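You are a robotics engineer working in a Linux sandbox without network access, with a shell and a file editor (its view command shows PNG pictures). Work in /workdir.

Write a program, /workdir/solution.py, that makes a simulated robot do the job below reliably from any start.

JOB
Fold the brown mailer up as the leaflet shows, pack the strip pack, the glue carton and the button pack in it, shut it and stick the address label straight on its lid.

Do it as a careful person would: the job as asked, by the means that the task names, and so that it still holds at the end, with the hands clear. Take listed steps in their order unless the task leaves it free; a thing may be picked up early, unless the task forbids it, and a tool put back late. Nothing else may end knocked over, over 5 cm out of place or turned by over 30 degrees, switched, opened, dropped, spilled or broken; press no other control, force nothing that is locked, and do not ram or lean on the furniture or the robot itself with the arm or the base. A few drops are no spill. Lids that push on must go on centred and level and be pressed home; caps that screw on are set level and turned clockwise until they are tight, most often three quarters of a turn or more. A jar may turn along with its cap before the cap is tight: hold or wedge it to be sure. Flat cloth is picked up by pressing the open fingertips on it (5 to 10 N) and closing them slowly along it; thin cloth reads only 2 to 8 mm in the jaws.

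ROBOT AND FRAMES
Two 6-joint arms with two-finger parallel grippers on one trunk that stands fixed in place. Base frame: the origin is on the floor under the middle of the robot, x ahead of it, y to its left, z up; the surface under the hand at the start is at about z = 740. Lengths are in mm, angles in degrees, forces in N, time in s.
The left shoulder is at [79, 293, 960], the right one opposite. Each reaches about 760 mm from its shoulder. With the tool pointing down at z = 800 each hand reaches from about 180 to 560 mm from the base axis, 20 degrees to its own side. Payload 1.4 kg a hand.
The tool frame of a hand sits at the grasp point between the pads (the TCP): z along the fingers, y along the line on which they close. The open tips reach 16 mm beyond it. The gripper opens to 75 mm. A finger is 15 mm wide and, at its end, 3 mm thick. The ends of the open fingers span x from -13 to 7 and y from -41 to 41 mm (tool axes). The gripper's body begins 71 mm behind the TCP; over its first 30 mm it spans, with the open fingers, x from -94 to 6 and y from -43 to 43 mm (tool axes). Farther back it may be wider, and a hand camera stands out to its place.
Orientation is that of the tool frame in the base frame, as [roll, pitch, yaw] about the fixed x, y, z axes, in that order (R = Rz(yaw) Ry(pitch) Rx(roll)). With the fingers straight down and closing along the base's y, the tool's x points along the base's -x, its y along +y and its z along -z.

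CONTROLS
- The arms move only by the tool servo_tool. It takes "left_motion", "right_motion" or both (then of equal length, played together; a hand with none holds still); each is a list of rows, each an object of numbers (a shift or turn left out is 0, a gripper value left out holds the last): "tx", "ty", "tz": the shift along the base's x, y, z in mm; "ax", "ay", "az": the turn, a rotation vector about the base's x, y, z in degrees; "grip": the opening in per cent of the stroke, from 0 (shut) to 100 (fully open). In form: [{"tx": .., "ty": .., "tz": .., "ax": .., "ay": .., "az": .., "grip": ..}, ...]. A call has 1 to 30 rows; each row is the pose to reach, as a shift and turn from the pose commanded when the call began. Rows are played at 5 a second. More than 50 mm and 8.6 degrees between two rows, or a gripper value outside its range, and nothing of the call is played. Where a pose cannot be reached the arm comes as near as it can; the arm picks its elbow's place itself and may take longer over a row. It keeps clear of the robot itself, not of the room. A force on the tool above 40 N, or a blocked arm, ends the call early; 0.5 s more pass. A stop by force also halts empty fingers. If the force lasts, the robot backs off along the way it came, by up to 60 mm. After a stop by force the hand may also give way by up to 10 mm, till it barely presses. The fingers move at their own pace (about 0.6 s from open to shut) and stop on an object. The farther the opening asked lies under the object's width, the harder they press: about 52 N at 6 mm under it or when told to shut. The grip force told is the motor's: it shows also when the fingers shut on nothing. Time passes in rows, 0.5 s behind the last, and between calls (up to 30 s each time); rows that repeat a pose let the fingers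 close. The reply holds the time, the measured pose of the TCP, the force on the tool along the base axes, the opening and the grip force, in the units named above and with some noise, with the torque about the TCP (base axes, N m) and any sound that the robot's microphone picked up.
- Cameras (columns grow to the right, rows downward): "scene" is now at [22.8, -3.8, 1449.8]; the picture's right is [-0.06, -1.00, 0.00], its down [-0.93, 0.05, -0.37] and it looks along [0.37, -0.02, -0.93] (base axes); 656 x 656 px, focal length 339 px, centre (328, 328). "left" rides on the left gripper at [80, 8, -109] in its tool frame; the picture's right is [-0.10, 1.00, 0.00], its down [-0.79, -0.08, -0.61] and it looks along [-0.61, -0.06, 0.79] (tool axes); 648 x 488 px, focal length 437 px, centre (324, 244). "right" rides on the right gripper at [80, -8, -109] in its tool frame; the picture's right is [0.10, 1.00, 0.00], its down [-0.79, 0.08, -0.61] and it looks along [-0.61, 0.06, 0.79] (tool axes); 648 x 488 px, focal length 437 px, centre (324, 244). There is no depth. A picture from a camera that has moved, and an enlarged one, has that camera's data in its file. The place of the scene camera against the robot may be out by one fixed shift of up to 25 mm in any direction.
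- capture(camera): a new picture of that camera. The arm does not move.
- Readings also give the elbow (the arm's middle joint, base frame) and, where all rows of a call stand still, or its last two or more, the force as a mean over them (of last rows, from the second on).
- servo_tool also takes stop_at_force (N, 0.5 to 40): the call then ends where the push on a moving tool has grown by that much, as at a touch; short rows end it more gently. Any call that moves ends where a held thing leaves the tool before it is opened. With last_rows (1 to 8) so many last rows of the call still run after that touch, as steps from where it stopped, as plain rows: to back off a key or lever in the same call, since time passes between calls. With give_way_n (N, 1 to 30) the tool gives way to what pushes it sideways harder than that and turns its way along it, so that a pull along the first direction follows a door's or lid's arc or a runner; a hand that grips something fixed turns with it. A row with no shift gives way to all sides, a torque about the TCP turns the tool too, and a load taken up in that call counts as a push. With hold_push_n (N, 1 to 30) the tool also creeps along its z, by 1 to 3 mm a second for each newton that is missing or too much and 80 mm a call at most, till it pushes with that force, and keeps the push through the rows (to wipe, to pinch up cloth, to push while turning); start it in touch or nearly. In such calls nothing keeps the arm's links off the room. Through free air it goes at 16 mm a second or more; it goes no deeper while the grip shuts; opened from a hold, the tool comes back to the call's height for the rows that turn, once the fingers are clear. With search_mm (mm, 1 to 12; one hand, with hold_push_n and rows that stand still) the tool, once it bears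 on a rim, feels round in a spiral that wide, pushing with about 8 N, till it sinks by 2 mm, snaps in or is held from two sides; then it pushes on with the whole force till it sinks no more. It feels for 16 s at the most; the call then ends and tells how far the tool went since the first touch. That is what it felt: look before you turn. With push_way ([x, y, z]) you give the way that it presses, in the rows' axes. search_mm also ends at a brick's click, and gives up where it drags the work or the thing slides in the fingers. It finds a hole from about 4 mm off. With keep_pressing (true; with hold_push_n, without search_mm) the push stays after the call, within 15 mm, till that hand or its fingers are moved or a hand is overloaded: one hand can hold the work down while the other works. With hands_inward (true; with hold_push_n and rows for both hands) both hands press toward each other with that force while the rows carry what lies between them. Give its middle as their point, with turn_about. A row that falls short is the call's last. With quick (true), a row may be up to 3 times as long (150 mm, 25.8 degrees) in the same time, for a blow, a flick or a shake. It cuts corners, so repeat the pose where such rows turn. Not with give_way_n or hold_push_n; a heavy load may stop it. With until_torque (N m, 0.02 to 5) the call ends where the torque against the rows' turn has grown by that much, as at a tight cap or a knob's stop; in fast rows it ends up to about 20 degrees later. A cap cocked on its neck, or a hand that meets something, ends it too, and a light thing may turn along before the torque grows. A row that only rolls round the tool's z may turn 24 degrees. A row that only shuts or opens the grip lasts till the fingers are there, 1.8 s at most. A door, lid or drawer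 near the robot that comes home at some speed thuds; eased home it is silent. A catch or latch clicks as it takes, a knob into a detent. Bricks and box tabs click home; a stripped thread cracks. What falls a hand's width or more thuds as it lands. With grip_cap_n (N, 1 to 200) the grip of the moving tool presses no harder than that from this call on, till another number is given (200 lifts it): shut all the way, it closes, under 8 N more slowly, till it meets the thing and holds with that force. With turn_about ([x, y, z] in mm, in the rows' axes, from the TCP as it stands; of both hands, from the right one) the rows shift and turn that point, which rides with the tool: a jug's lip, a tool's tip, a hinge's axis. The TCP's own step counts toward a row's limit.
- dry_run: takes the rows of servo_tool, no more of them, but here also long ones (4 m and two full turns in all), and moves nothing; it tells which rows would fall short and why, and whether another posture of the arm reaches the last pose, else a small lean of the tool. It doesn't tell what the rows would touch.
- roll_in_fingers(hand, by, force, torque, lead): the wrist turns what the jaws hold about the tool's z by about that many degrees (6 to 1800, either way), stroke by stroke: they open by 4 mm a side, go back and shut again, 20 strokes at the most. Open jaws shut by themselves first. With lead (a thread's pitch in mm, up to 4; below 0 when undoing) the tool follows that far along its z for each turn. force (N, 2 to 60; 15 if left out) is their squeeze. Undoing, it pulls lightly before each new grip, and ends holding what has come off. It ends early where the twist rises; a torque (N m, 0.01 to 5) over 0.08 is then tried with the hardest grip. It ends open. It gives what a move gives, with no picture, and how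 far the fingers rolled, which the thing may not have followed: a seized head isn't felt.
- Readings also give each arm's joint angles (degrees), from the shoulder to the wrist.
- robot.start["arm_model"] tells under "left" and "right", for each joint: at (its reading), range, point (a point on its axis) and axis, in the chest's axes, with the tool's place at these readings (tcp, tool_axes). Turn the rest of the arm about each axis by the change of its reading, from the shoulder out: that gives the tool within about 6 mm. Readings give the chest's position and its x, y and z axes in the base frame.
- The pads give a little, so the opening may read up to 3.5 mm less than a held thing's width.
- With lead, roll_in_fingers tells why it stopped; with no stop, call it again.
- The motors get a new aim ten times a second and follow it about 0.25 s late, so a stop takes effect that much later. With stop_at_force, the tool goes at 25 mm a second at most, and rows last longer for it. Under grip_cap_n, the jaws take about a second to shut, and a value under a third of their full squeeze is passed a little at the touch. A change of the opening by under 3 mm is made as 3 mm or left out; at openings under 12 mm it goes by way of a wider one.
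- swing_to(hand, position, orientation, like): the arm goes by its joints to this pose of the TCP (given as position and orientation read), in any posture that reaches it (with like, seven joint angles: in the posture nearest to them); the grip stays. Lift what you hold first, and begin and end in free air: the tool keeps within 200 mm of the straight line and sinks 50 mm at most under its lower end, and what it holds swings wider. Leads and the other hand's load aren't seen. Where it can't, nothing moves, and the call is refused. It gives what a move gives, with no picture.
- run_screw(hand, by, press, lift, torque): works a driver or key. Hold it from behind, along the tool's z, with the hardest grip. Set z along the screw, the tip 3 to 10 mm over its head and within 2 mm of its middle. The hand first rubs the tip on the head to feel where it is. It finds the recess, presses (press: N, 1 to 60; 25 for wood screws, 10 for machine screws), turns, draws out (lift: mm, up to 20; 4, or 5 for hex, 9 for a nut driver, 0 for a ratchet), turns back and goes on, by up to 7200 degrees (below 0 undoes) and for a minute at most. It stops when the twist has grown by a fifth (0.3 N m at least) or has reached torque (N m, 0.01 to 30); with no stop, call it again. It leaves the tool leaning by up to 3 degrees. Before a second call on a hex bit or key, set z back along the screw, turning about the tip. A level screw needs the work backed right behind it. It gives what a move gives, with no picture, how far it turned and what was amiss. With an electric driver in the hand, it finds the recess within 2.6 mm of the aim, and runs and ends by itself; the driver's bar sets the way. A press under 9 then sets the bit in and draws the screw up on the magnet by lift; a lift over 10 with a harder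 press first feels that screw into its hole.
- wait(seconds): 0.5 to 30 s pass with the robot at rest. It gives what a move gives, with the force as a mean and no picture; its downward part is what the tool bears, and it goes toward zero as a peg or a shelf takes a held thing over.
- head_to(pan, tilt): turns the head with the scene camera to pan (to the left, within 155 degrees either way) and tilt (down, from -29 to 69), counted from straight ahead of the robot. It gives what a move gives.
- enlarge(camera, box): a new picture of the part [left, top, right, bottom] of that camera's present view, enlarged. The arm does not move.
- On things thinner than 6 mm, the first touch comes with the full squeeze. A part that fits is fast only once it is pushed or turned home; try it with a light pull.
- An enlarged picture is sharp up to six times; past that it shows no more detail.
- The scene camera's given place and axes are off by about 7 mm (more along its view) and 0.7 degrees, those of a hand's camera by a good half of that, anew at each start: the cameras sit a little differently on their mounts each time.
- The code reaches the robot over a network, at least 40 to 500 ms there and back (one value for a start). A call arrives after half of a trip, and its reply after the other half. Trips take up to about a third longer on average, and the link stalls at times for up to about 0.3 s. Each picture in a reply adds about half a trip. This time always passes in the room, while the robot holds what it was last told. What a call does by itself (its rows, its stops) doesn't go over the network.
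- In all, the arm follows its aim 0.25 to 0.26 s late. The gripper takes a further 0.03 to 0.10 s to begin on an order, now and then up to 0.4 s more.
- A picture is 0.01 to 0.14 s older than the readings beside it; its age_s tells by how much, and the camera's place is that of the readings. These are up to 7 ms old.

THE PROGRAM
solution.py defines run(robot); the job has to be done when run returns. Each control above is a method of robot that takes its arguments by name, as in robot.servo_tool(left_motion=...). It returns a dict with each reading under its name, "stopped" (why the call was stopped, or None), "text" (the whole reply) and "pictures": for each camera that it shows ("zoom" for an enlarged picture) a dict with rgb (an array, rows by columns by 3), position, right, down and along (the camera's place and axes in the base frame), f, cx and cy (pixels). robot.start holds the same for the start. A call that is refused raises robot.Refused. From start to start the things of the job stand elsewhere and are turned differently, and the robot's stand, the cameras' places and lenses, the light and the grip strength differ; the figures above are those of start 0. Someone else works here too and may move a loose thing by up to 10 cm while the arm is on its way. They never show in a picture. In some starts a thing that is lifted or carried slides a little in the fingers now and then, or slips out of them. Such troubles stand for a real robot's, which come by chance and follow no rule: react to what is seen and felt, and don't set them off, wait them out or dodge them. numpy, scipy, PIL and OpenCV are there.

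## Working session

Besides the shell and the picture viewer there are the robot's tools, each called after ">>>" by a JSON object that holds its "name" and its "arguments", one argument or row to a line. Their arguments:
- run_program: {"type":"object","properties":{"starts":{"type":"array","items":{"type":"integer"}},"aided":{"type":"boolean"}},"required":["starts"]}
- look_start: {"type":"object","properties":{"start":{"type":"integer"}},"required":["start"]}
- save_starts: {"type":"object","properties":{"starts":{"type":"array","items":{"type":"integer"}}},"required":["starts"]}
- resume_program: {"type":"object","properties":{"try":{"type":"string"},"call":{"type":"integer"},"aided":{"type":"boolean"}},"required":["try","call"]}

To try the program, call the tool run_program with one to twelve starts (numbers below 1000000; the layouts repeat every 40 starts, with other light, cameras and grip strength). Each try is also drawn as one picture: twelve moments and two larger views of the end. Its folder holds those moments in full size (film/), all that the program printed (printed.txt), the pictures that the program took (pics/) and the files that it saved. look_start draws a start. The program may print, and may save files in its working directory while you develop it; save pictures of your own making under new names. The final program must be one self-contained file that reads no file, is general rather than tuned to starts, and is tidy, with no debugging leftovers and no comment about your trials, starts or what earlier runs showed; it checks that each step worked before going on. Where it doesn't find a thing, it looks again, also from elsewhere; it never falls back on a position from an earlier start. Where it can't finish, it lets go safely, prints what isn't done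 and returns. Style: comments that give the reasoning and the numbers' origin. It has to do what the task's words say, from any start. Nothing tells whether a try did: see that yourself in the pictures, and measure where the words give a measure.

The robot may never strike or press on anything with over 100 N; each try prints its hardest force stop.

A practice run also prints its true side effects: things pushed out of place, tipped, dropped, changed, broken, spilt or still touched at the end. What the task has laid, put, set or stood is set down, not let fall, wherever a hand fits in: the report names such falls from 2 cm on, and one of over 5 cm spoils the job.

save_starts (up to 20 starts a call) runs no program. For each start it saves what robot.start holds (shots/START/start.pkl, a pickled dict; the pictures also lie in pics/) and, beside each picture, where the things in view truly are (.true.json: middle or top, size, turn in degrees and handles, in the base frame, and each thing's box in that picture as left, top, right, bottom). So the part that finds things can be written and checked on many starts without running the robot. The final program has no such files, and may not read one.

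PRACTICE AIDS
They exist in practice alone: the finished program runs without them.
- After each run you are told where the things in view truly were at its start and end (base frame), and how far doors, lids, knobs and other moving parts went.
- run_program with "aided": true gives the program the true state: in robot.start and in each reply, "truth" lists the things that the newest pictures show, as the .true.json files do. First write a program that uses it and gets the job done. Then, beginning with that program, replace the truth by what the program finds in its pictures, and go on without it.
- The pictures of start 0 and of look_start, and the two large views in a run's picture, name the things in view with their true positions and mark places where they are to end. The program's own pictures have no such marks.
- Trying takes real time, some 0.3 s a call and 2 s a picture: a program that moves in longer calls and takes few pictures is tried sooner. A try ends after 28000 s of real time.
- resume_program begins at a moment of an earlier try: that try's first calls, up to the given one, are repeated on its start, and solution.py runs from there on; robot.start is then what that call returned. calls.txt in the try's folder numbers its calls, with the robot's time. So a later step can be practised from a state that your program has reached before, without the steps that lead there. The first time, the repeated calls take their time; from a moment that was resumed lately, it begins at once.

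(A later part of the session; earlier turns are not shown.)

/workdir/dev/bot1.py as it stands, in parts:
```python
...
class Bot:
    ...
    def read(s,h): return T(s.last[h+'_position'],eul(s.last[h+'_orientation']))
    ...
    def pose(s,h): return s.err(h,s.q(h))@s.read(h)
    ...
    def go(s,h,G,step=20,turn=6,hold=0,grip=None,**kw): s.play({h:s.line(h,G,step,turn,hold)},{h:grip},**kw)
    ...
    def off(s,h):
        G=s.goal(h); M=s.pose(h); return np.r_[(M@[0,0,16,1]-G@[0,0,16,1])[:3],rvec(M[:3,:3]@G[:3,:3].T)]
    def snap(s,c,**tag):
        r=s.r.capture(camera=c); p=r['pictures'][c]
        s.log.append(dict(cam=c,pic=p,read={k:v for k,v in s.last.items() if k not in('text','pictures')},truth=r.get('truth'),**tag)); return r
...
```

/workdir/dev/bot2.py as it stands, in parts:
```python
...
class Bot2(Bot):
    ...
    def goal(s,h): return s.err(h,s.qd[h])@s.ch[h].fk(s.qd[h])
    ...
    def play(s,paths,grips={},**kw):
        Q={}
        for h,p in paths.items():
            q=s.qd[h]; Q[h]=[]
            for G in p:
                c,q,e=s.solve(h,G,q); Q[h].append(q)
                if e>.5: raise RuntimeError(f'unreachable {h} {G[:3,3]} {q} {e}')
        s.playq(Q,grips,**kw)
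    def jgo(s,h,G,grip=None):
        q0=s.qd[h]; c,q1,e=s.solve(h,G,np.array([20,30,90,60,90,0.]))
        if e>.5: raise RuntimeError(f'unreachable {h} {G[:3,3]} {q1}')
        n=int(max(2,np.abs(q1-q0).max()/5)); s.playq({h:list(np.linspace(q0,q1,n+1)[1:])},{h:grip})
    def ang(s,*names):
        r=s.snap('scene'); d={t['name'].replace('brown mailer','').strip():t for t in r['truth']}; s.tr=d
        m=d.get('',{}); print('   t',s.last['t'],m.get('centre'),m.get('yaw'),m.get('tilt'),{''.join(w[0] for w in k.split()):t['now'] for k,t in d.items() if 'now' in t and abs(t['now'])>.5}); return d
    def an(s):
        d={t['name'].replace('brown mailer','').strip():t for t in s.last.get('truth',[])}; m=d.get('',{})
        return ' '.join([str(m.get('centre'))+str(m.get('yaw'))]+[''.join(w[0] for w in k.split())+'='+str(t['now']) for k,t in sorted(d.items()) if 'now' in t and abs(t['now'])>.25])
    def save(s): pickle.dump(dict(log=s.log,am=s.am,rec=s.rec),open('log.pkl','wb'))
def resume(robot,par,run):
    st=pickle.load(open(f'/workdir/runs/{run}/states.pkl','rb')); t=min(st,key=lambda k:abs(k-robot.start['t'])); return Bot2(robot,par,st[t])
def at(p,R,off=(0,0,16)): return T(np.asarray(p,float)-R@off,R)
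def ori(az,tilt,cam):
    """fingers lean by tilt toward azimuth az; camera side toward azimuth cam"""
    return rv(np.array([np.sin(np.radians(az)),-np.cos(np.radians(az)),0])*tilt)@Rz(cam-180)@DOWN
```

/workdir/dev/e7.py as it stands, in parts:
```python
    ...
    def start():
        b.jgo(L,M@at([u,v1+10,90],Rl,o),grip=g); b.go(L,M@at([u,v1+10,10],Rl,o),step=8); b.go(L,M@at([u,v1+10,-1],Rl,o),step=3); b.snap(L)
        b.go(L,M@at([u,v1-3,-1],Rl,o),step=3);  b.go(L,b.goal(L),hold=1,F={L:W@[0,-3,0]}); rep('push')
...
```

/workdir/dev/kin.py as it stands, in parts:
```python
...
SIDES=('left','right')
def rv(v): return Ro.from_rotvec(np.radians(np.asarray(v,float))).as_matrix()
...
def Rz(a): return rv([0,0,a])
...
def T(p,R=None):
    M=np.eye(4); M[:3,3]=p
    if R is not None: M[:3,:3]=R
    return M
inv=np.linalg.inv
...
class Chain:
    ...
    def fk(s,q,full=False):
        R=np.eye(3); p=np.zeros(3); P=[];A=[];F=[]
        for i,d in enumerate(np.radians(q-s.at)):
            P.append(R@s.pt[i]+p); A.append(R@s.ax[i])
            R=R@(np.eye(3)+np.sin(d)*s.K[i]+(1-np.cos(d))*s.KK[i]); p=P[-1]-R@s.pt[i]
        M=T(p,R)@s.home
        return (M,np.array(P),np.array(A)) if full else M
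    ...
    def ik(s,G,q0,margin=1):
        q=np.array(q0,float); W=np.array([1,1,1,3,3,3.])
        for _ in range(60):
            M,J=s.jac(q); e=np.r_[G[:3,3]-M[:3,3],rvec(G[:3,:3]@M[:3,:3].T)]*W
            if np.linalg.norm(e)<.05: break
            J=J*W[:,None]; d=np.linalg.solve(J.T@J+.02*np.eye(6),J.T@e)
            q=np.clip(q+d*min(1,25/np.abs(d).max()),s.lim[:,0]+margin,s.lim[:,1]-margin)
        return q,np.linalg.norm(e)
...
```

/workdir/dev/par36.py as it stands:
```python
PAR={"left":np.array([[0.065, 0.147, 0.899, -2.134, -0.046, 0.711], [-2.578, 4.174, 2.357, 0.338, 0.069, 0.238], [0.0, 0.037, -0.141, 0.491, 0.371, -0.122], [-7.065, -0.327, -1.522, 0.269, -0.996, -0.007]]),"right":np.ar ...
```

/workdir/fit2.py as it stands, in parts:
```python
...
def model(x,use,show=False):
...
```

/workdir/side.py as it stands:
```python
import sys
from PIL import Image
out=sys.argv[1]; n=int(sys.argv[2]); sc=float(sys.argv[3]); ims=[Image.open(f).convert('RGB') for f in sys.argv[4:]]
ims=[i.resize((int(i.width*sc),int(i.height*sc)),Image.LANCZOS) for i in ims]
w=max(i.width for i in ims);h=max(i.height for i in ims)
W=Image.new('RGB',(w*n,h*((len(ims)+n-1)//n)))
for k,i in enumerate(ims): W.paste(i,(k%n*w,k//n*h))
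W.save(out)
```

```bash
cd /workdir
cat tools_list.py; cat > lay.py <<'E'
import json,glob,sys
sys.path.insert(0,'dev')
from kin import *
def lay(s):
    d={}
    for f in glob.glob(f'shots/{s}/pics/*.true.json'):
        for t in json.load(open(f))['things']: d[t['name']]=t
    return d
if __name__=='__main__':
  for s in range(40):
    d=lay(s); m=d.get('brown mailer'); g=d.get('glue carton'); f=d.get('label feeder')
    F=lambda t,o=0: '   -   -   -' if t is None else '%4d%5d%5d'%(t['centre'][0],t['centre'][1],t['yaw']+o)
    print('%2d'%s,F(m,90),'|',F(g),'|',F(f), end='\n' if s%2 else '  ||  ')
E
python3 lay.py
```

```text
import json,pickle,sys
for s in range(40):
    try: T=json.load(open(f'shots/{s}/pics/000_scene.true.json'))['things']
    except: continue
    d=pickle.load(open(f'shots/{s}/start.pkl','rb'))
    print(s, d['left_position'],d['right_position'],d['head pan, tilt'],d['pictures']['scene']['position'],d['pictures']['scene']['f'])
    for t in T:
        if 'size' in t: print('    ',t['name'],t.get('centre',t.get('top')),t['size'],t['yaw'])
    print('    ',[t['name'] for t in T if 'size' not in t and 'wall' not in t['name'] and 'front ear' not in t['name']])
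 0  429 -120  -13 |  505  335  -36 |  463 -451  -96  ||   1  455  -73  -81 |  606  297  127 |  441 -507 -107
 2  448  100  -80 |  368  445   11 |  402 -356  -85  ||   3  364  138  -23 |  484  472   79 |    -   -   -
 4  318  147    4 |  585  443   94 |    -   -   -  ||   5  323   39    1 |  401  442   14 |    -   -   -
 6  314  -32  -26 |  437  376 -160 |    -   -   -  ||   7  317    0  -16 |  617  340  -53 |    -   -   -
 8  343  -75    2 |  404  369  122 |    -   -   -  ||   9  381   70   -3 |  568  505  -18 |  493 -286  -66
10  304  -31  -30 |  424  349  119 |    -   -   -  ||  11  383  -22   11 |  456  385  -32 |  457 -403  -83
12  317  111   13 |  564  506  109 |    -   -   -  ||  13  408   42   16 |  438  406   59 |    -   -   -
14  325  203  -19 |  544  539  -29 |    -   -   -  ||  15  333   54   -9 |  605  324  -63 |    -   -   -
16  405  161  -12 |  662  498    5 |  492 -264  -77  ||  17  402    5  -18 |  621  377   -2 |    -   -   -
18  401   38  -85 |  600  336  118 |    -   -   -  ||  19  367   18   19 |  611  413  134 |  396 -359  -81
20  341   57   31 |  593  433 -104 |    -   -   -  ||  21  340   14    5 |  584  378  -83 |    -   -   -
22  411  -56  -12 |  624  310  -21 |    -   -   -  ||  23  341  -64    8 |  617  332  158 |    -   -   -
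24  413  212   -2 |  648  549   14 |    -   -   -  ||  25  358  -11   20 |  521  343   20 |  455 -463  -75
26  402  -27    8 |  443  433  -48 |  480 -359  -56  ||  27  329  -50   16 |  519  390  128 |    -   -   -
28  346   84   18 |  387  511  -54 |    -   -   -  ||  29  366   72  -17 |  484  472  142 |  456 -291  -97
30  302  -17  -16 |  589  327 -103 |    -   -   -  ||  31  373  -41    6 |  490  441  125 |    -   -   -
32  417  -39   31 |  475  337  -98 |    -   -   -  ||  33  343   22  -10 |  477  483  113 |    -   -   -
34  305  181   -2 |  522  520  -13 |    -   -   -  ||  35  391   54  -14 |  448  474  128 |  506 -314  -85
36  365   -1    7 |  542  343  -90 |  406 -338  -82  ||  37  417  116    0 |  643  444  179 |    -   -   -
38  421  -47    7 |  685  271  -39 |    -   -   -  ||  39  330  -62   15 |  577  266   86 |    -   -   -
```

```bash
cd /workdir && cat dev/e2.py | head -30; ls runs/006_start36/pics runs/007_start36/pics runs/008_start36/pics | grep png | tr '\n' ' '; cat geo.py | head -40
```

```text
def run(robot):
    b=Bot(robot,PAR); h='left'
    b.jgo('right',T([250,-450,960],DOWN))
    R=Rz(-45)@DOWN
    b.jgo(h,T([330,80,800],R),grip=0)
    for st in (40,15,5,2):
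        for d in ([40,0,0],[0,0,0],[0,40,0],[0,0,0],[0,0,40],[0,0,0]):
            b.go(h,T(np.add([330,80,800],d),R),step=st); a=b.off(h); f=b.last[h+'_force']
            b.go(h,b.goal(h),hold=3); print(st,d,a,f,'hold',b.off(h),b.last[h+'_force'])
    def shot():
        p=robot.start['pictures']['scene']; X=(b.pose(h)@[-20,0,-50,1])[:3]-p['position']; z=X@p['along']; u=X@p['right']/z*p['f']+p['cx']; v=X@p['down']/z*p['f']+p['cy']
        b.zoom([int(u-65),int(v-65),int(u+65),int(v+65)])
    # tool pointing to -y (horizontal), rolled so that y or x faces the head camera
    for g in (0,40):
      for roll in (0,90):
        Z=np.array([0,-1.,0]); v=np.array([-.48,0,.88]); X=v if roll==0 else np.cross(Z,v)
        for sg in (1,-1):
            try:
                b.jgo(h,T([330,-20,880],np.c_[X*sg,np.cross(Z,X*sg),Z]),grip=g); b.go(h,b.goal(h),hold=3); shot(); break
            except RuntimeError as e: print(e)
    b.save()
000_left.png 000_right.png 000_scene.png 000_left.png 000_right.png 000_scene.png 054_zoom.png 058_zoom.png 062_zoom.png 066_zoom.png 000_left.png 000_right.png 000_scene.png 012_left.png 014_left.png 015_scene.png 017_left.png 018_scene.png import json,glob,numpy as np,collections
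D=collections.defaultdict(list)
for s in range(40):
    T={}
    for c in ['scene','left','right']:
        for t in json.load(open(f'shots/{s}/pics/000_{c}.true.json'))['things']: T[t['name']]=t
    m=T['brown mailer']; a=np.radians(m['yaw']+90); R=np.array([[np.cos(a),-np.sin(a),0],[np.sin(a),np.cos(a),0],[0,0,1]])
    c=np.array(m['centre']); c[2]=740
    for n,t in T.items():
        if n.startswith('brown mailer '):
            for k in ['centre','pivot','top']:
                if k in t: D[n,k].append(R.T@(np.array(t[k])-c))
            if 'handles' in t: D[n,'h'].append(R.T@(np.array(t['handles'][0])-c))
            if 'axis' in t: D[n,'axis'].append(R.T@np.array(t['axis'])); D[n,'so'].append(t['shut_open']+[t['now']])
for k in sorted(D): print(k[0][13:],k[1],len(D[k]),np.mean(D[k],0).round(1),np.std(D[k],0).max().round(1))
```

```bash
cd /workdir && python3 side.py v/a.png 4 .55 runs/007_start36/pics/05{4,8}_zoom.png runs/007_start36/pics/06{2,6}_zoom.png; python3 geo.py | grep -v "right\| so \|axis"; python3 -c "
import pickle,numpy as np
d=pickle.load(open('shots/36/start.pkl','rb')); m=d['arm_model']['left']
for k,v in m.items(): print(k,v)
"
```

```text
back wall centre 28 [103.2  -0.    1. ] 0.5
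back wall pivot 28 [66.6 -0.1  1. ] 0.5
front wall centre 33 [-1.027e+02  1.000e-01  1.000e+00] 0.6
front wall pivot 33 [-66.4   0.1   1. ] 0.5
inside top 40 [4.  0.1 3. ] 0.5
left back ear centre 13 [101.7 135.2   1. ] 0.8
left back ear h 13 [ 97.6 159.6   1. ] 0.8
left back ear pivot 13 [103.8 105.1   1. ] 0.7
left front ear centre 28 [-101.7  135.2    1. ] 0.7
left front ear h 28 [-97.8 159.5   1. ] 1.0
left front ear pivot 28 [-103.8  104.9    1. ] 0.6
left inner wall centre 18 [ -0.  224.2   1. ] 1.0
left inner wall h 18 [ -0.3 252.5   1. ] 1.1
left inner wall pivot 18 [-1.000e-01  1.882e+02  1.000e+00] 0.7
left outer wall centre 26 [-1.00e-01  1.45e+02  1.00e+00] 0.8
left outer wall pivot 26 [  0.  108.3   1. ] 0.7
left wall top centre 24 [-1.000e-01  1.849e+02  1.000e+00] 0.8
left wall top pivot 24 [ -0.2 181.3   1. ] 0.8
lid centre 7 [204.6  -0.8   1. ] 1.2
lid pivot 7 [139.6  -0.3   1. ] 0.9
tuck flap centre 3 [302.4  -1.1   1. ] 0.9
tuck flap h 3 [327.3  -1.2   1. ] 1.0
tuck flap pivot 3 [269.1  -0.8   1. ] 0.5
at [-44.04, 4.2, 0.0, 96.06, 79.86, 90.92, -43.05]
range [[-148.0, 173.0], [-88.0, 118.0], [0.0, 0.0], [2.0, 175.0], [-88.0, 88.0], [2.0, 178.0], [-118.0, 118.0]]
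point [[60.0, 300.0, -40.9], [74.4, 313.9, 0.0], [74.4, 313.9, 0.0], [88.3, 327.3, 263.3], [269.3, 502.3, 278.7], [297.6, 529.7, 204.6], [268.7, 502.6, 169.4]]
axis [[0.0, 0.0, -1.0], [-0.6951, 0.7189, 0.0], [0.0, 0.0, 0.0], [-0.6951, 0.7189, 0.0], [-0.6951, 0.7189, 0.0], [0.7189, 0.6951, -0.002], [0.0126, -0.0101, 0.9999]]
slides [False, False, False, False, False, False, False]
tcp [223.1, 503.2, 39.0]
tool_axes [[-0.9998, -0.0172, 0.0124], [-0.0171, 0.9998, 0.0103], [-0.0126, 0.0101, -0.9999]]
```

View /workdir/v/a.png

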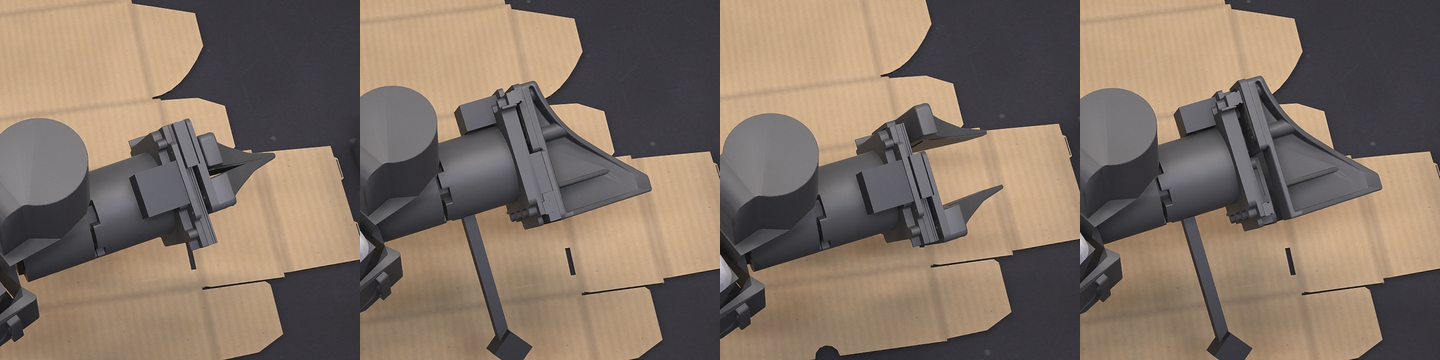

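```bash
cd /workdir && cat > dev/model.py <<'E'
def mirror(half): 
    h=np.array(half,float); return np.vstack([h,(h*[1,-1])[::-1]])
def _panels():
    P={'base':(None,(0,0),(0,0),mirror([(-66.5,108.3),(66.5,108.3)])),
       'fw':('base',(-66.5,0),(0,1),mirror([(-128,1),(-129.5,5.5),(-133.5,9.5),(-139,11),(-139,105),(-66.5,105)])),
       'bw':('base',(66.5,0),(0,-1),mirror([(66.5,105),(139.6,105)])),
       'lid':('bw',(139.6,0),(0,-1),mirror([(139.6,97.6),(269.1,97.6)])),
       'tf':('lid',(269.1,0),(0,-1),mirror([(269.1,93),(315,93),(326,90),(334,82),(336.5,71)]))}
    ear=np.array([(69.5,105),(137.5,105),(134.5,142),(121.5,166),(73,166),(69.5,163)])
    for n,s in (('l',1),('r',-1)):
        f=lambda p: np.array(p,float)*[1,s]
        P[n+'fe']=('fw',(0,105*s),(s,0),f(ear*[-1,1])); P[n+'be']=('bw',(0,105*s),(s,0),f(ear))
        P[n+'ow']=('base',(0,108.3*s),(s,0),f([(-68,108.3),(68,108.3),(68,181.3),(-68,181.3)]))
        P[n+'wt']=(n+'ow',(0,181.3*s),(s,0),f([(-64.2,181.3),(64.2,181.3),(64,188.2),(-64,188.2)]))
        P[n+'iw']=(n+'wt',(0,188.2*s),(s,0),f([(-64,188.2),(64,188.2),(61.3,258),(-61.3,258)]))
        P[n+'lw']=('lid',(0,97.6*s),(s,0),f([(142,97.6),(263,97.6),(240,161.5),(195,161.5),(172,145),(157,131),(148,119),(143.5,108)]))
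    return P
PANELS=_panels()
def frames(ang):
    F={}
    for n,(par,p,ax,_) in PANELS.items():
        if par is None: F[n]=np.eye(4); continue
        H=T([*p,1.4]); F[n]=F[par]@H@T([0,0,0],rv(np.array([*ax,0])*ang.get(n,0)))@inv(H)
    return F
def tf(M,P): return np.asarray(P,float)@M[:3,:3].T+M[:3,3]
def poly_dist(poly,X):
    a=poly; d=np.roll(poly,-1,0)-a; w=X[:,None,:2]-a
    t=np.clip((w*d).sum(2)/(d*d).sum(1),0,1); e=np.linalg.norm(w-t[...,None]*d,axis=2).min(1)
    cross=((a[:,1]>X[:,None,1])!=(a[:,1]+d[:,1]>X[:,None,1]))&(w[...,0]*d[:,1]*np.sign(d[:,1])<w[...,1]*d[:,0]*np.sign(d[:,1]))
    return np.hypot(np.where(cross.sum(1)%2,0,e),X[:,2]-1.4)-1.4
def hand_balls(gap):
    B=[(x,y,-63,14) for x in (-82,-57,-31,-6) for y in (-32,-11,11,32)]+[(-44,0,-95,32),(-44,0,-125,32),(80,0,-115,20),(45,0,-115,9),(20,0,-115,9),(0,0,-115,9),(-80,0,-90,20)]
    for s in (1,-1):
        for z,x0,th in ((14,-4,2.5),(9,-9,3.5),(3,-14,5),(-4,-22,7),(-13,-32,11.5),(-25,-47,17),(-41,-85,24)):
            r=th/2; B+=[(x,s*(gap/2+r),z,r) for x in np.linspace(x0+r,7-r,int((7-x0)/max(th,4))+1)]
    return np.array(B,float)
def arm_balls(ch,q,gap,E=np.eye(4)):
    M,P,A=ch.fk(q,True); H=hand_balls(gap); w=tf(M,[-44,0,-166])
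    C=[tf(M,H[:,:3]),[w,P[4],P[3]],np.linspace(P[2],P[3],7)[:-1],np.linspace(P[1],P[2],6)[:-1]]
    return tf(E,np.vstack(C)),np.r_[H[:,3],40,40,46,[48]*11]
def gap_between(a,b): return (np.linalg.norm(a[0][:,None]-b[0],axis=2)-a[1][:,None]-b[1]).min()
def panel_gaps(balls,M,ang):
    return {n:(poly_dist(PANELS[n][3],tf(inv(M@F),balls[0]))-balls[1]).min() for n,F in frames(ang).items()}
def body_gap(balls):
    C,r=balls; C=C[:-11]; r=r[:-11]
    return (np.hypot(np.maximum(C[:,0]-160,0),np.maximum(np.abs(C[:,2]-885)-10,0))-r).min()
E
cat > mk.sh <<'E'
cd /workdir; cat dev/kin.py dev/model.py dev/bot1.py dev/bot2.py dev/par36.py dev/$1.py > solution.py
E
cat > off.py <<'E'
# offline design helpers
exec(''.join(open(f'/workdir/dev/{n}.py').read() for n in ('kin','model','bot1','bot2','par36')))
import cv2
AM=pickle.load(open('/workdir/shots/36/start.pkl','rb'))['arm_model']; CH={h:Chain(AM[h]) for h in SIDES}; L,R=SIDES
def ikq(h,G,q0=None):
    b=CH[h].pt[0]; az=np.degrees(np.arctan2(G[1,3]-b[1],G[0,3]-b[0]))
    return CH[h].ik(G,np.array([-az,30,90,60,90,0.]) if q0 is None else q0)
def margin(h,q): return np.min(np.r_[q-CH[h].lim[:,0],CH[h].lim[:,1]-q])
def draw(M,ang,balls,size=330):
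    out=[]
    for ax,sg in (((1,0),(-1,-1)),((0,2),(1,-1)),((1,2),(-1,-1))):
        im=np.full((size,size,3),255,'u1'); c=M[:3,3]+[20,0,110]; k=size/560
        pr=lambda P:((np.asarray(P)-c)[...,ax]*sg*k+size/2)
        for col,(C,r) in zip([(200,60,60),(60,60,200)],balls):
            for p,rr in zip(pr(C),r): cv2.circle(im,tuple((p*8).astype(int).tolist()),int(rr*k*8),col,1,cv2.LINE_AA,3)
        for n,F in frames(ang).items():
            P=PANELS[n][3]; cv2.polylines(im,[(pr(tf(M@F,np.c_[P,np.full(len(P),1.4)]))*8).astype('i4')],True,(0,110,0),1,cv2.LINE_AA,3)
        out.append(im)
    return np.hstack(out)
E
cat > dev/e10.py <<'E'
def run(robot):
    b=Bot2(robot,PAR); M=T([365,-1,740],Rz(6.8)); L,R=SIDES; W=M[:3,:3]
    Rh=ori(90,20,180)
    b.jgo(R,M@at([25,-65,80],Rh),grip=0); b.snap('scene')
    b.go(R,M@at([25,-65,2],Rh),step=8); b.go(R,b.goal(R),hold=2,F={R:[0,0,-20]}); print(b.an(),b.off(R),b.last['right_force'])
    def rep(n): print(n,(inv(M)@b.pose(L)@[*o,1])[:3],b.off(L)[:3],b.last['left_force'],b.an())
    g=60; o=np.array([2,-g/2,16]); v=65; Rl=ori(0,5,90)
    P=lambda u,z: M@at([u,v,z],Rl,o)
    cs=lambda a:(np.cos(np.radians(a)),np.sin(np.radians(a)))
    def edge(a,d): c,s=cs(a); return P(-66.5-72.5*c+1,72.5*s-d)
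    b.jgo(L,P(-150,100),grip=g); b.go(L,P(-150,10),step=10); b.go(L,P(-150,-1),step=3); b.snap('scene')
    b.go(L,P(-137,-1),step=3); b.go(L,b.goal(L),hold=1,F={L:W@[4,0,0]}); rep('push')
    b.play({L:[edge(a,1) for a in range(2,15,3)]},F={L:W@[4,0,0]}); rep(14)
    b.go(L,P(-150,16),step=5); rep('rel'); b.go(L,P(-150,0),step=5)
    b.go(L,P(-137,0),step=3); b.go(L,b.goal(L),hold=1,F={L:W@[4,0,0]}); rep('push')
    a0=7
    for a in (25,45,65):
        b.play({L:[edge(x,8+x/10) for x in np.arange(a0,a+1,3)]},F={L:W@[4 if a<50 else 1,0,0]}); rep(a); a0=a
    def arc(a,r=56): c,s=cs(a); return P(-66.5-r*c-1.4*s,1.4+r*s-1.4*c)
    b.go(L,arc(90),step=4); rep(90)
    a0=90
    for a in (120,150,172):
        b.play({L:[arc(x) for x in np.arange(a0,a+1,3)]}); rep(a); a0=a
    b.go(L,b.goal(L),hold=1,F={L:[0,0,-4]}); rep('press'); b.snap('scene')
    b.play({L:[arc(x) for x in np.arange(170,49,-4)]}); rep('back'); b.last=robot.wait(seconds=10); rep('wait')
    b.save()
E
sh mk.sh e10; python3 - <<'E'
exec(open('/workdir/off.py').read())
M=T([365,-1,740],Rz(6.8)); qr,e=ikq(R,M@at([25,-65,2],ori(90,20,180))); br=arm_balls(CH[R],qr,0); print(qr,e)
o=[2,-30,16]
for u,z,a in ((-150,0,0),(-68,57,90),(-11,10,170)):
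    q,e=ikq(L,M@at([u,65,z],ori(0,5,90),o)); bl=arm_balls(CH[L],q,60); print(q,e,gap_between(bl,br),body_gap(bl),{k:round(v) for k,v in panel_gaps(br,M,dict(fw=a)).items() if v<15})
E
```

```text
[24.9 48.2 91.8 33.5 71.  19.2] 0.0006055459444358127
[ 60.7  33.4 116.7  28.   94.6 -22.6] 0.008681155612506292 68.5261945534026 33.641767107200366 {'base': -1}
[ 49.2  32.2 102.2  42.8  94.1 -34.1] 0.0032668518933702657 43.42000443783168 103.96451935800195 {'base': -1}
[ 42.7  43.9  94.1  38.7  93.8 -40.6] 0.0063622058698408444 15.9911283954698 169.39832261111798 {'base': -1, 'fw': 12}
```

>>> {"name": "run_program", "arguments": {
  "starts": [36],
  "aided": true
}}

```text
start 36: the program ran to its end; ended at 65 s after 27 calls; force stops 0; side effects: ml box is still touched; picture: runs/016_start36/film.png
truly, at the start (base frame, mm): brown mailer middle [365.0, -1.0, 741.0], turned -83.0 degrees; strip pack middle [617.0, 342.0, 757.0], turned -90.0 degrees; brown mailer inside top [369.0, 0.0, 743.0], turned -83.0 degrees; glue carton middle [542.0, 343.0, 757.0], turned -90.0 degrees; button pack middle [467.0, 343.0, 757.0], turned -90.0 degrees; address label middle [374.0, -343.0, 815.0], turned -82.0 degrees; brown mailer right front ear middle [280.0, -147.0, 741.0], turned to -0.0 degrees (shut 90.0, open 0.0); brown mailer right outer wall middle [382.0, -145.0, 741.0], turned to 0.0 degrees (shut 90.0, open 0.0); brown mailer front wall middle [263.0, -13.0, 741.0], turned to 0.0 degrees (shut 90.0, open 0.0); brown mailer right wall top middle [387.0, -184.0, 741.0], turned to 0.0 degrees (shut 90.0, open 0.0); brown mailer right inner wall middle [391.0, -223.0, 741.0], turned to 0.0 degrees (shut 90.0, open 0.0); brown mailer right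 back ear middle [482.0, -123.0, 741.0], turned to 0.0 degrees (shut 90.0, open 0.0); brown mailer back wall middle [467.0, 11.0, 741.0], turned to -0.0 degrees (shut 90.0, open 0.0); brown mailer left front ear middle [248.0, 121.0, 741.0], turned to -0.0 degrees (shut 90.0, open 0.0); label feeder middle [406.0, -338.0, 777.0], turned -82.0 degrees; brown mailer left outer wall middle [348.0, 143.0, 741.0], turned to 0.0 degrees (shut 90.0, open 0.0)
truly, at the end (base frame, mm): brown mailer middle [365.0, -1.0, 741.0], turned -83.0 degrees; strip pack middle [617.0, 342.0, 757.0], turned -90.0 degrees; brown mailer inside top [369.0, 0.0, 743.0], turned -83.0 degrees; glue carton middle [542.0, 343.0, 757.0], turned -90.0 degrees; address label middle [374.0, -343.0, 815.0], turned -82.0 degrees; brown mailer right outer wall middle [382.0, -145.0, 741.0], turned to 0.0 degrees (shut 90.0, open 0.0); brown mailer front wall middle [263.0, -12.0, 742.0], turned to 0.0 degrees (shut 90.0, open 0.0); brown mailer left front ear middle [248.0, 122.0, 742.0], turned to -0.0 degrees (shut 90.0, open 0.0); brown mailer right back ear middle [482.0, -123.0, 742.0], turned to 0.0 degrees (shut 90.0, open 0.0); brown mailer back wall middle [468.0, 11.0, 741.0], turned to 0.0 degrees (shut 90.0, open 0.0); brown mailer right wall top middle [386.0, -184.0, 742.0], turned to -0.0 degrees (shut 90.0, open 0.0); brown mailer left outer wall middle [348.0, 143.0, 742.0], turned to 0.0 degrees (shut 90.0, open 0.0); brown mailer right front ear middle [279.0, -146.0, 742.0], turned to 0.0 degrees (shut 90.0, open 0.0); brown mailer right inner wall middle [391.0, -223.0, 742.0], turned to -0.0 degrees (shut 90.0, open 0.0); brown mailer left wall top middle [344.0, 183.0, 742.0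], turned to -0.0 degrees (shut 90.0, open 0.0); brown mailer left inner wall middle [339.0, 222.0, 742.0], turned to -0.0 degrees (shut 90.0, open 0.0)
truly, parts that move: brown mailer right front ear turns from 90 (shut) to 0 (open) degrees: -0 at the start, -0 to -0 on the way, 0 at the end; brown mailer right outer wall turns from 90 (shut) to 0 (open) degrees: 0 at the start, 0 to 0 on the way, 0 at the end; brown mailer front wall turns from 90 (shut) to 0 (open) degrees: 0 at the start, 0 to 0.1 on the way, 0 at the end; brown mailer right wall top turns from 90 (shut) to 0 (open) degrees: 0 at the start, 0 to 0 on the way, -0 at the end; brown mailer right inner wall turns from 90 (shut) to 0 (open) degrees: 0 at the start, 0 to 0 on the way, -0 at the end; brown mailer right back ear turns from 90 (shut) to 0 (open) degrees: 0 at the start, 0 to 0 on the way, 0 at the end; brown mailer back wall turns from 90 (shut) to 0 (open) degrees: -0 at the start, -0 to -0 on the way, 0 at the end; brown mailer left front ear turns from 90 (shut) to 0 (open) degrees: -0 at the start, -0 to -0 on the way, -0 at the end
[365.0, -1.0, 741.0]-83.0 [-5.9 -5.  -7.5 -1.   0.7  0.2] [4.1, 1.2, 21.1]
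push [-136.3   65.8   -1.7] [ 0.6  0.9 -0.6] [-9.3, 5.1, 1.7] [365.0, -1.0, 741.0]-83.0
14 [-121.1   61.6   16.7] [14.9 -1.5  1.6] [-0.7, -0.8, -4.2] [365.0, -1.0, 741.0]-83.0
rel [-144.5   68.1   13.2] [ 5.   3.7 -2. ] [5.1, -5.7, -4.2] [365.0, -1.0, 741.0]-83.0
push [-122.1   69.8    1.8] [14.1  6.4  3.3] [-4.2, 4.6, 1.5] [365.0, -1.0, 741.0]-83.0
25 [-110.7   59.    19.7] [20.8 -3.7  1.8] [-0.9, -0.1, -5.8] [365.0, -1.0, 741.0]-83.0
45 [-98.  60.  36.] [20.7 -2.5  1.1] [-1.3, -0.1, -5.2] [365.0, -1.0, 741.0]-83.0
65 [-94.   63.7  49.7] [ 4.5 -0.7 -0.1] [-6.7, 5.9, 0.1] [365.0, -1.0, 741.0]-83.0
90 [-69.1  65.1  56.5] [-1.2 -0.1 -1.1] [-7.3, 6.0, 0.2] [365.0, -1.0, 741.0]-83.0
120 [-40.4  64.2  49.8] [-0.6 -0.8 -1. ] [-8.1, 6.8, -0.3] [365.0, -1.0, 741.0]-83.0
150 [-20.6  65.4  31. ] [-2.   0.1  0.2] [-8.2, 5.2, 1.9] [365.0, -1.0, 741.0]-83.0
172 [-13.3  64.1  12. ] [-1.8 -1.2  0.3] [-8.5, 5.6, 1.8] [365.0, -1.0, 741.0]-83.0
press [-14.7  62.6   5.7] [-3.  -2.9 -6.3] [-5.8, 3.4, 2.7] [365.0, -1.0, 741.0]-83.0
back [-104.    68.7   40. ] [-0.9  3.7 -3.5] [5.4, -6.8, -1.4] [365.0, -1.0, 741.0]-83.0
wait [-104.4   68.4   39.6] [-1.2  3.3 -3.8] [5.1, -5.3, -2.7] [365.0, -1.0, 741.0]-83.0
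```

```bash
cd /workdir && cat > dev/e11.py <<'E'
def run(robot):
    b=resume(robot,PAR,'016_start36'); M=T([365,-1,740],Rz(6.8)); L,R=SIDES; W=M[:3,:3]
    def rep(n): print('  ',n,(inv(M)@b.pose(L)@[*o,1])[:3],b.an()[26:],end='')
    v=65; b.snap('scene')
    for g,tilt,f,fz,st in ((60,5,4,-3,3),(60,5,8,-3,3),(60,5,8,-3,1),(60,15,6,-3,3),(60,25,6,-3,3),(60,5,12,-3,6)):
        o=np.array([2,-g/2,16]); Rl=ori(0,tilt,90); P=lambda u,z: M@at([u,v,z],Rl,o)
        print('\n',g,tilt,f,fz,st,end='')
        b.go(L,P(-150,25),grip=g); b.go(L,P(-150,0),step=6); b.go(L,b.goal(L),hold=1,F={L:[0,0,fz]}); rep('dn')
        b.go(L,P(-139,0),step=3,F={L:[0,0,fz]}); b.go(L,b.goal(L),hold=1,F={L:W@[f,0,fz]}); rep('push')
        if f==4: b.snap(L)
        b.go(L,P(-138,12),step=st,F={L:W@[f,0,0]}); rep('up')
        b.go(L,P(-150,25)); rep('rel')
        b.go(L,P(-130,25)); b.go(L,P(-130,2),step=8,F={L:[0,0,-2]}); b.go(L,P(-130,25))
    b.save()
E
sh mk.sh e11; head -12 runs/016_start36/calls.txt
```

```text
1 2.0 s servo_tool
2 2.3 s capture
3 5.2 s servo_tool
4 6.8 s servo_tool
5 11.7 s servo_tool
6 14.3 s servo_tool
7 15.9 s servo_tool
8 16.2 s capture
9 18.1 s servo_tool
10 19.3 s servo_tool
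11 21.1 s servo_tool
12 22.5 s servo_tool
```

>>> {"name": "resume_program", "arguments": {
  "try": "016_start36",
  "call": 5,
  "aided": true
}}

```text
start 36: the program ran to its end; ended at 95 s after 62 calls; force stops 0; side effects: ml box is still touched; picture: runs/017_start36/film.png
truly, at the start (base frame, mm): brown mailer middle [365.0, -1.0, 741.0], turned -83.0 degrees; strip pack middle [617.0, 342.0, 757.0], turned -90.0 degrees; brown mailer inside top [369.0, 0.0, 743.0], turned -83.0 degrees; glue carton middle [542.0, 343.0, 757.0], turned -90.0 degrees; button pack middle [467.0, 343.0, 757.0], turned -90.0 degrees; address label middle [374.0, -343.0, 815.0], turned -82.0 degrees; brown mailer right front ear middle [280.0, -147.0, 741.0], turned to -0.0 degrees (shut 90.0, open 0.0); brown mailer right outer wall middle [382.0, -145.0, 741.0], turned to 0.0 degrees (shut 90.0, open 0.0); brown mailer front wall middle [263.0, -13.0, 741.0], turned to 0.0 degrees (shut 90.0, open 0.0); brown mailer right wall top middle [387.0, -184.0, 741.0], turned to 0.0 degrees (shut 90.0, open 0.0); brown mailer right inner wall middle [391.0, -223.0, 741.0], turned to 0.0 degrees (shut 90.0, open 0.0); brown mailer right back ear middle [482.0, -123.0, 741.0], turned to 0.0 degrees (shut 90.0, open 0.0); brown mailer back wall middle [467.0, 11.0, 741.0], turned to -0.0 degrees (shut 90.0, open 0.0); brown mailer left front ear middle [248.0, 121.0, 741.0], turned to -0.0 degrees (shut 90.0, open 0.0); label feeder middle [406.0, -338.0, 777.0], turned -82.0 degrees; brown mailer left outer wall middle [348.0, 143.0, 741.0], turned to 0.0 degrees (shut 90.0, open 0.0)
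truly, at the end (base frame, mm): brown mailer middle [370.0, 1.0, 741.0], turned -86.0 degrees; strip pack middle [617.0, 342.0, 757.0], turned -90.0 degrees; brown mailer inside top [374.0, 2.0, 743.0], turned -86.0 degrees; address label middle [374.0, -343.0, 815.0], turned -82.0 degrees; brown mailer front wall middle [267.0, -6.0, 742.0], turned to 0.5 degrees (shut 90.0, open 0.0); brown mailer right outer wall middle [380.0, -143.0, 742.0], turned to 0.0 degrees (shut 90.0, open 0.0); brown mailer left front ear middle [258.0, 129.0, 742.0], turned to -0.0 degrees (shut 90.0, open 0.0); brown mailer right back ear middle [481.0, -126.0, 742.0], turned to 0.0 degrees (shut 90.0, open 0.0); brown mailer back wall middle [473.0, 9.0, 741.0], turned to 0.0 degrees (shut 90.0, open 0.0); brown mailer right wall top middle [383.0, -183.0, 742.0], turned to -0.0 degrees (shut 90.0, open 0.0); brown mailer right front ear middle [278.0, -141.0, 742.0], turned to 0.0 degrees (shut 90.0, open 0.0); brown mailer right inner wall middle [386.0, -222.0, 742.0], turned to -0.0 degrees (shut 90.0, open 0.0); brown mailer left outer wall middle [359.0, 146.0, 742.0], turned to 0.1 degrees (shut 90.0, open 0.0); brown mailer right lid wing middle [583.0, -108.0, 741.0], turned to 0.0 degrees (shut 90.0, open 0.0); brown mailer lid middle [574.0, 16.0, 742.0], turned to -0.0 degrees (shut 90.0, open 0.0); brown mailer left inner wall middle [353.0, 225.0, 742.0], turned to -0.0 degrees (shut 90.0, open 0.0)
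truly, parts that move: brown mailer right front ear turns from 90 (shut) to 0 (open) degrees: -0 at the start, -0 to -0 on the way, 0 at the end; brown mailer right outer wall turns from 90 (shut) to 0 (open) degrees: 0 at the start, 0 to 0 on the way, 0 at the end; brown mailer front wall turns from 90 (shut) to 0 (open) degrees: 0 at the start, 0 to 6.7 on the way, 0.5 at the end; brown mailer right wall top turns from 90 (shut) to 0 (open) degrees: 0 at the start, 0 to 0 on the way, -0 at the end; brown mailer right inner wall turns from 90 (shut) to 0 (open) degrees: 0 at the start, 0 to 0 on the way, -0 at the end; brown mailer right back ear turns from 90 (shut) to 0 (open) degrees: 0 at the start, 0 to 0 on the way, 0 at the end; brown mailer back wall turns from 90 (shut) to 0 (open) degrees: -0 at the start, -0 to -0 on the way, 0 at the end; brown mailer left front ear turns from 90 (shut) to 0 (open) degrees: -0 at the start, -0 to -0 on the way, -0 at the end

 60 5 4 -3 3   dn [-150.9   68.1   -2.1]    push [-137.2   69.8   -2. ]    up [-136.6   69.1    6.6] fw=6.2   rel [-142.7   64.1   27.9] 
 60 5 8 -3 3   dn [-148.7   67.3   -2.1]    push [-135.7   68.6   -2.1]    up [-130.6   71.9    7.3] w=6.7   rel [-144.5   69.    25.6] 
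 60 5 8 -3 1   dn [-151.8   68.1   -2.1]    push [-130.6   68.8   -1.7]    up [-128.4   69.4    6.8] w=6.1   rel [-144.6   64.8   26.1] 
 60 15 6 -3 3STOP None ["left hand out of reach, approached as far as the arm can: row 1 (row 1: the arm would meet the robot's body; short by 3.0 mm and 1.0 degrees)"]
   dn [-151.5   67.8   -1.6]    push [-148.1   67.4   -2.3]    up [-129.3   67.8    1.3] w=1.2STOP None ["left hand out of reach, approached as far as the arm can: row 1 (row 1: the arm would meet the robot's body; short by 3.0 mm and 0.0 degrees)"]
   rel [-145.4   70.9   14.5] w=1.3
 60 25 6 -3 3STOP None ["left hand out of reach, approached as far as the arm can: row 2 (row 2: the arm would meet the robot's body; short by 11.0 mm and 4.0 degrees)"]
STOP None ["left hand out of reach, approached as far as the arm can: row 1 (row 1: the arm would meet the robot's body; short by 13.0 mm and 2.0 degrees)"]
STOP None ["left hand out of reach, approached as far as the arm can: row 1 (row 1: the arm would meet the robot's body; short by 6.0 mm and 1.0 degrees)"]
   dn [-147.4   73.    28.6] w=1.3STOP None ["left hand out of reach, approached as far as the arm can: row 1 (row 1: the arm would meet the robot's body; short by 18.0 mm and 2.0 degrees)"]
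   push [-130.    67.3   30.4] w=1.3   up [-113.2   60.7   21.6] w=1.3STOP None ["left hand out of reach, approached as far as the arm can: row 1 (row 1: the arm would meet the robot's body; short by 12.0 mm and 2.0 degrees)"]
   rel [-132.9   64.5   21.7] w=1.3
 60 5 12 -3 6   dn [-157.4   67.5    1.5] w=1.2   push [-93.3  59.1   4.1] w=0.5   up [-83.1  44.   26.7] w=0.5   rel [-156.   68.   28.] w=0.5
```

```bash
cd /workdir && cat > dev/e10.py <<'E'
def run(robot):
    b=resume(robot,PAR,'016_start36'); M=T([365,-1,740],Rz(6.8)); L,R=SIDES; W=M[:3,:3]
    def rep(n): print(n,(inv(M)@b.pose(L)@[*o,1])[:3],W.T@b.off(L)[:3],b.an())
    g=60; o=np.array([2,-g/2,16]); v=65; Rl=ori(0,5,90); b.snap('scene')
    P=lambda u,z: M@at([u,v,z-2],Rl,o)
    cs=lambda a:(np.cos(np.radians(a)),np.sin(np.radians(a)))
    def edge(a,d): c,s=cs(a); return P(-66.5-72.5*c+1,72.5*s-d)
    b.go(L,P(-150,25),grip=g); b.go(L,P(-150,0),step=6); b.go(L,P(-139,0),step=3,F={L:[0,0,-3]}); b.go(L,b.goal(L),hold=1,F={L:W@[4.5,0,-3]}); rep('push')
    a0=0
    for a in (12,24,36,48):
        b.play({L:[edge(x,0) for x in np.arange(a0+3,a+1,3)]},F={L:W@[4.5,0,0]}); rep(a); a0=a
    b.go(L,P(-150,30),step=5); rep('rel'); b.go(L,P(-150,3),step=5)
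    b.go(L,P(-137,3),step=3); b.go(L,b.goal(L),hold=1,F={L:W@[3,0,0]}); rep('push')
    a0=12
    for a in (30,45,65):
        b.play({L:[edge(x,12) for x in np.arange(a0,a+1,3)]},F={L:W@[3 if a<50 else 1,0,0]}); rep(a); a0=a
    def arc(a,r=56): c,s=cs(a); return P(-66.5-r*c-1.4*s,1.4+r*s-1.4*c)
    b.go(L,arc(90),step=4); rep(90)
    a0=90
    for a in (120,150,172):
        b.play({L:[arc(x) for x in np.arange(a0,a+1,3)]}); rep(a); a0=a
    b.go(L,b.goal(L),hold=1,F={L:[0,0,-4]}); rep('press'); b.snap('scene')
    b.play({L:[arc(x) for x in np.arange(170,49,-4)]}); rep('back'); b.last=robot.wait(seconds=10); rep('wait')
    b.save()
E
sh mk.sh e10
```

```text
(no output)
```

>>> {"name": "resume_program", "arguments": {
  "try": "016_start36",
  "call": 5,
  "aided": true
}}

```text
start 36: the program ran to its end; ended at 70 s after 25 calls; force stops 0; side effects: ml box is still touched; picture: runs/018_start36/film.png
truly, at the start (base frame, mm): brown mailer middle [365.0, -1.0, 741.0], turned -83.0 degrees; strip pack middle [617.0, 342.0, 757.0], turned -90.0 degrees; brown mailer inside top [369.0, 0.0, 743.0], turned -83.0 degrees; glue carton middle [542.0, 343.0, 757.0], turned -90.0 degrees; button pack middle [467.0, 343.0, 757.0], turned -90.0 degrees; address label middle [374.0, -343.0, 815.0], turned -82.0 degrees; brown mailer right front ear middle [280.0, -147.0, 741.0], turned to -0.0 degrees (shut 90.0, open 0.0); brown mailer right outer wall middle [382.0, -145.0, 741.0], turned to 0.0 degrees (shut 90.0, open 0.0); brown mailer front wall middle [263.0, -13.0, 741.0], turned to 0.0 degrees (shut 90.0, open 0.0); brown mailer right wall top middle [387.0, -184.0, 741.0], turned to 0.0 degrees (shut 90.0, open 0.0); brown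 mailer right inner wall middle [391.0, -223.0, 741.0], turned to 0.0 degrees (shut 90.0, open 0.0); brown mailer right back ear middle [482.0, -123.0, 741.0], turned to 0.0 degrees (shut 90.0, open 0.0); brown mailer back wall middle [467.0, 11.0, 741.0], turned to -0.0 degrees (shut 90.0, open 0.0); brown mailer left front ear middle [248.0, 121.0, 741.0], turned to -0.0 degrees (shut 90.0, open 0.0); label feeder middle [406.0, -338.0, 777.0], turned -82.0 degrees; brown mailer left outer wall middle [348.0, 143.0, 741.0], turned to 0.0 degrees (shut 90.0, open 0.0)
truly, at the end (base frame, mm): brown mailer middle [365.0, -1.0, 741.0], turned -83.0 degrees; strip pack middle [617.0, 342.0, 757.0], turned -90.0 degrees; brown mailer inside top [369.0, 0.0, 743.0], turned -83.0 degrees; glue carton middle [542.0, 343.0, 757.0], turned -90.0 degrees; address label middle [374.0, -343.0, 815.0], turned -82.0 degrees; brown mailer right outer wall middle [382.0, -145.0, 741.0], turned to 0.0 degrees (shut 90.0, open 0.0); brown mailer front wall middle [263.0, -12.0, 742.0], turned to 0.0 degrees (shut 90.0, open 0.0); brown mailer left front ear middle [249.0, 122.0, 742.0], turned to -0.0 degrees (shut 90.0, open 0.0); brown mailer right back ear middle [482.0, -123.0, 742.0], turned to 0.0 degrees (shut 90.0, open 0.0); brown mailer back wall middle [468.0, 11.0, 741.0], turned to 0.0 degrees (shut 90.0, open 0.0); brown mailer right wall top middle [386.0, -184.0, 742.0], turned to -0.0 degrees (shut 90.0, open 0.0); brown mailer left outer wall middle [348.0, 143.0, 742.0], turned to 0.0 degrees (shut 90.0, open 0.0); brown mailer right front ear middle [279.0, -146.0, 742.0], turned to 0.0 degrees (shut 90.0, open 0.0); brown mailer left wall top middle [344.0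, 183.0, 742.0], turned to -0.0 degrees (shut 90.0, open 0.0); brown mailer right inner wall middle [391.0, -223.0, 742.0], turned to -0.0 degrees (shut 90.0, open 0.0); brown mailer left inner wall middle [339.0, 222.0, 742.0], turned to -0.0 degrees (shut 90.0, open 0.0)
truly, parts that move: brown mailer right front ear turns from 90 (shut) to 0 (open) degrees: -0 at the start, -0 to -0 on the way, 0 at the end; brown mailer right outer wall turns from 90 (shut) to 0 (open) degrees: 0 at the start, 0 to 0 on the way, 0 at the end; brown mailer front wall turns from 90 (shut) to 0 (open) degrees: 0 at the start, 0 to 6.6 on the way, 0 at the end; brown mailer right wall top turns from 90 (shut) to 0 (open) degrees: 0 at the start, 0 to 0 on the way, -0 at the end; brown mailer right inner wall turns from 90 (shut) to 0 (open) degrees: 0 at the start, 0 to 0 on the way, -0 at the end; brown mailer right back ear turns from 90 (shut) to 0 (open) degrees: 0 at the start, 0 to 0 on the way, 0 at the end; brown mailer back wall turns from 90 (shut) to 0 (open) degrees: -0 at the start, -0 to -0 on the way, 0 at the end; brown mailer left front ear turns from 90 (shut) to 0 (open) degrees: -0 at the start, -0 to -0 on the way, -0 at the end
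push [-141.8   69.4   -2.3] [-2.8  4.2 -0.8] [365.0, -1.0, 741.0]-83.0
12 [-135.9   69.5    7.2] [ 0.5  4.4 -5.8] [365.0, -1.0, 741.0]-83.0 fw=6.6
24 [-111.9   60.3   26.8] [19.5 -4.7  1.7] [365.0, -1.0, 741.0]-83.0
36 [-101.4   59.6   39.9] [22.4 -5.4  1.8] [365.0, -1.0, 741.0]-83.0
48 [-90.2  58.7  52. ] [23.4 -6.3  2.7] [365.0, -1.0, 741.0]-83.0
rel [-148.7   67.8   26.1] [ 1.3  2.7 -1.7] [365.0, -1.0, 741.0]-83.0
push [-136.6   68.3    0.4] [ 0.4  3.2 -0.5] [365.0, -1.0, 741.0]-83.0
30 [-115.2   60.3   21. ] [12.9 -4.7  0.2] [365.0, -1.0, 741.0]-83.0
45 [-102.2   61.    36. ] [14.4 -4.   0.3] [365.0, -1.0, 741.0]-83.0
65 [-94.   65.5  48.8] [ 4.4  0.5 -1.4] [365.0, -1.0, 741.0]-83.0
90 [-70.   64.7  55.2] [-2.1 -0.3 -0.2] [365.0, -1.0, 741.0]-83.0
120 [-41.6  64.3  48.1] [-1.9 -0.8 -0.7] [365.0, -1.0, 741.0]-83.0
150 [-20.3  64.4  28.4] [-1.6 -0.8 -0.5] [365.0, -1.0, 741.0]-83.0
172 [-12.5  63.1  10. ] [-1.1 -2.   0.4] [365.0, -1.0, 741.0]-83.0
press [-13.4  61.6   3.3] [-2.  -3.5 -6.6] [365.0, -1.0, 741.0]-83.0
back [-103.3   69.5   38.5] [ 0.3  4.4 -3. ] [365.0, -1.0, 741.0]-83.0
wait [-104.1   69.4   38.3] [-0.5  4.4 -3.2] [365.0, -1.0, 741.0]-83.0
```

```bash
cd /workdir
cat > dev/e12.py <<'E'
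def run(robot):
    b=Bot2(robot,PAR); M=T([365,-1,740],Rz(6.8)); L,R=SIDES; W=M[:3,:3]
    def hold(p,Rh,F):
        b.go(R,T([0,0,50])@b.goal(R)); b.jgo(R,M@at([*p,60],Rh),grip=0); b.go(R,M@at([*p,2],Rh),step=8); b.go(R,b.goal(R),hold=1,F={R:W@F})
    def rep(n): print(n,(inv(M)@b.pose(L)@[*o,1])[:3],W.T@b.off(L)[:3],b.an())
    g=60; o=np.array([2,-g/2,16]); v=20; Rl=ori(0,5,90)
    P=lambda u,z: M@at([u,v,z-2],Rl,o)
    cs=lambda a:(np.cos(np.radians(a)),np.sin(np.radians(a)))
    def lift(r,f,stops,da):
        b.go(L,P(-150,25),grip=g); b.go(L,P(-150,0),step=6); b.go(L,P(-139,0),step=3,F={L:[0,0,-3]}); b.go(L,b.goal(L),hold=1,F={L:W@[f,0,-3]}); rep('push')
        a0=0
        for a in stops:
            A=np.arange(a0+da,a+.1,da)
            b.play({L:[P(-139+r-r*cs(x)[0],r*cs(x)[1]) for x in A]},F={L:[W@[f*cs(x)[0],0,-f*cs(x)[1]+.26/r*1000] for x in A]}); rep(a); a0=a
        A=np.arange(a0,8,-da*2); b.play({L:[P(-139+r-r*cs(x)[0]-3,r*cs(x)[1]) for x in A]})
        b.go(L,P(-160,60),step=10); rep('rel')
    hold((105,v),ori(70,20,-90),[-2,0,-20]); b.jgo(L,P(-150,80),grip=g); b.snap('scene')
    lift(205,4,(12,24,36),2)
    hold((25,v),ori(70,20,-90),[-5,0,-25])
    lift(72.5,9,(15,30,42),3)
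    b.snap('scene'); b.save()
E
sh mk.sh e12; python3 - <<'E'
exec(open('/workdir/off.py').read())
M=T([365,-1,740],Rz(6.8))
o=[2,-30,16]
for uh,u,z in ((105,-100,120),(25,-120,50)):
    qr,e=ikq(R,M@at([uh,20,2],ori(70,20,-90))); br=arm_balls(CH[R],qr,0); print(qr,e)
    q,e=ikq(L,M@at([u,20,z],ori(0,5,90),o)); bl=arm_balls(CH[L],q,60); print(q,e,gap_between(bl,br),body_gap(bl))
E
```

```text
[ 38.9  58.4  68.7  36.9  77.9 -56.2] 0.006002935999644901
[ 56.5  31.5  87.7  58.6  94.5 -26.7] 0.0002660217253237502 -53.40074801950137 77.78837887062295
[ 44.5  44.8  95.2  22.9  79.5 -50.7] 0.005902894537582044
[ 59.1  35.8  98.   44.2  94.6 -24.1] 0.0002315423913483189 -45.81285116466322 61.57168020074556
```

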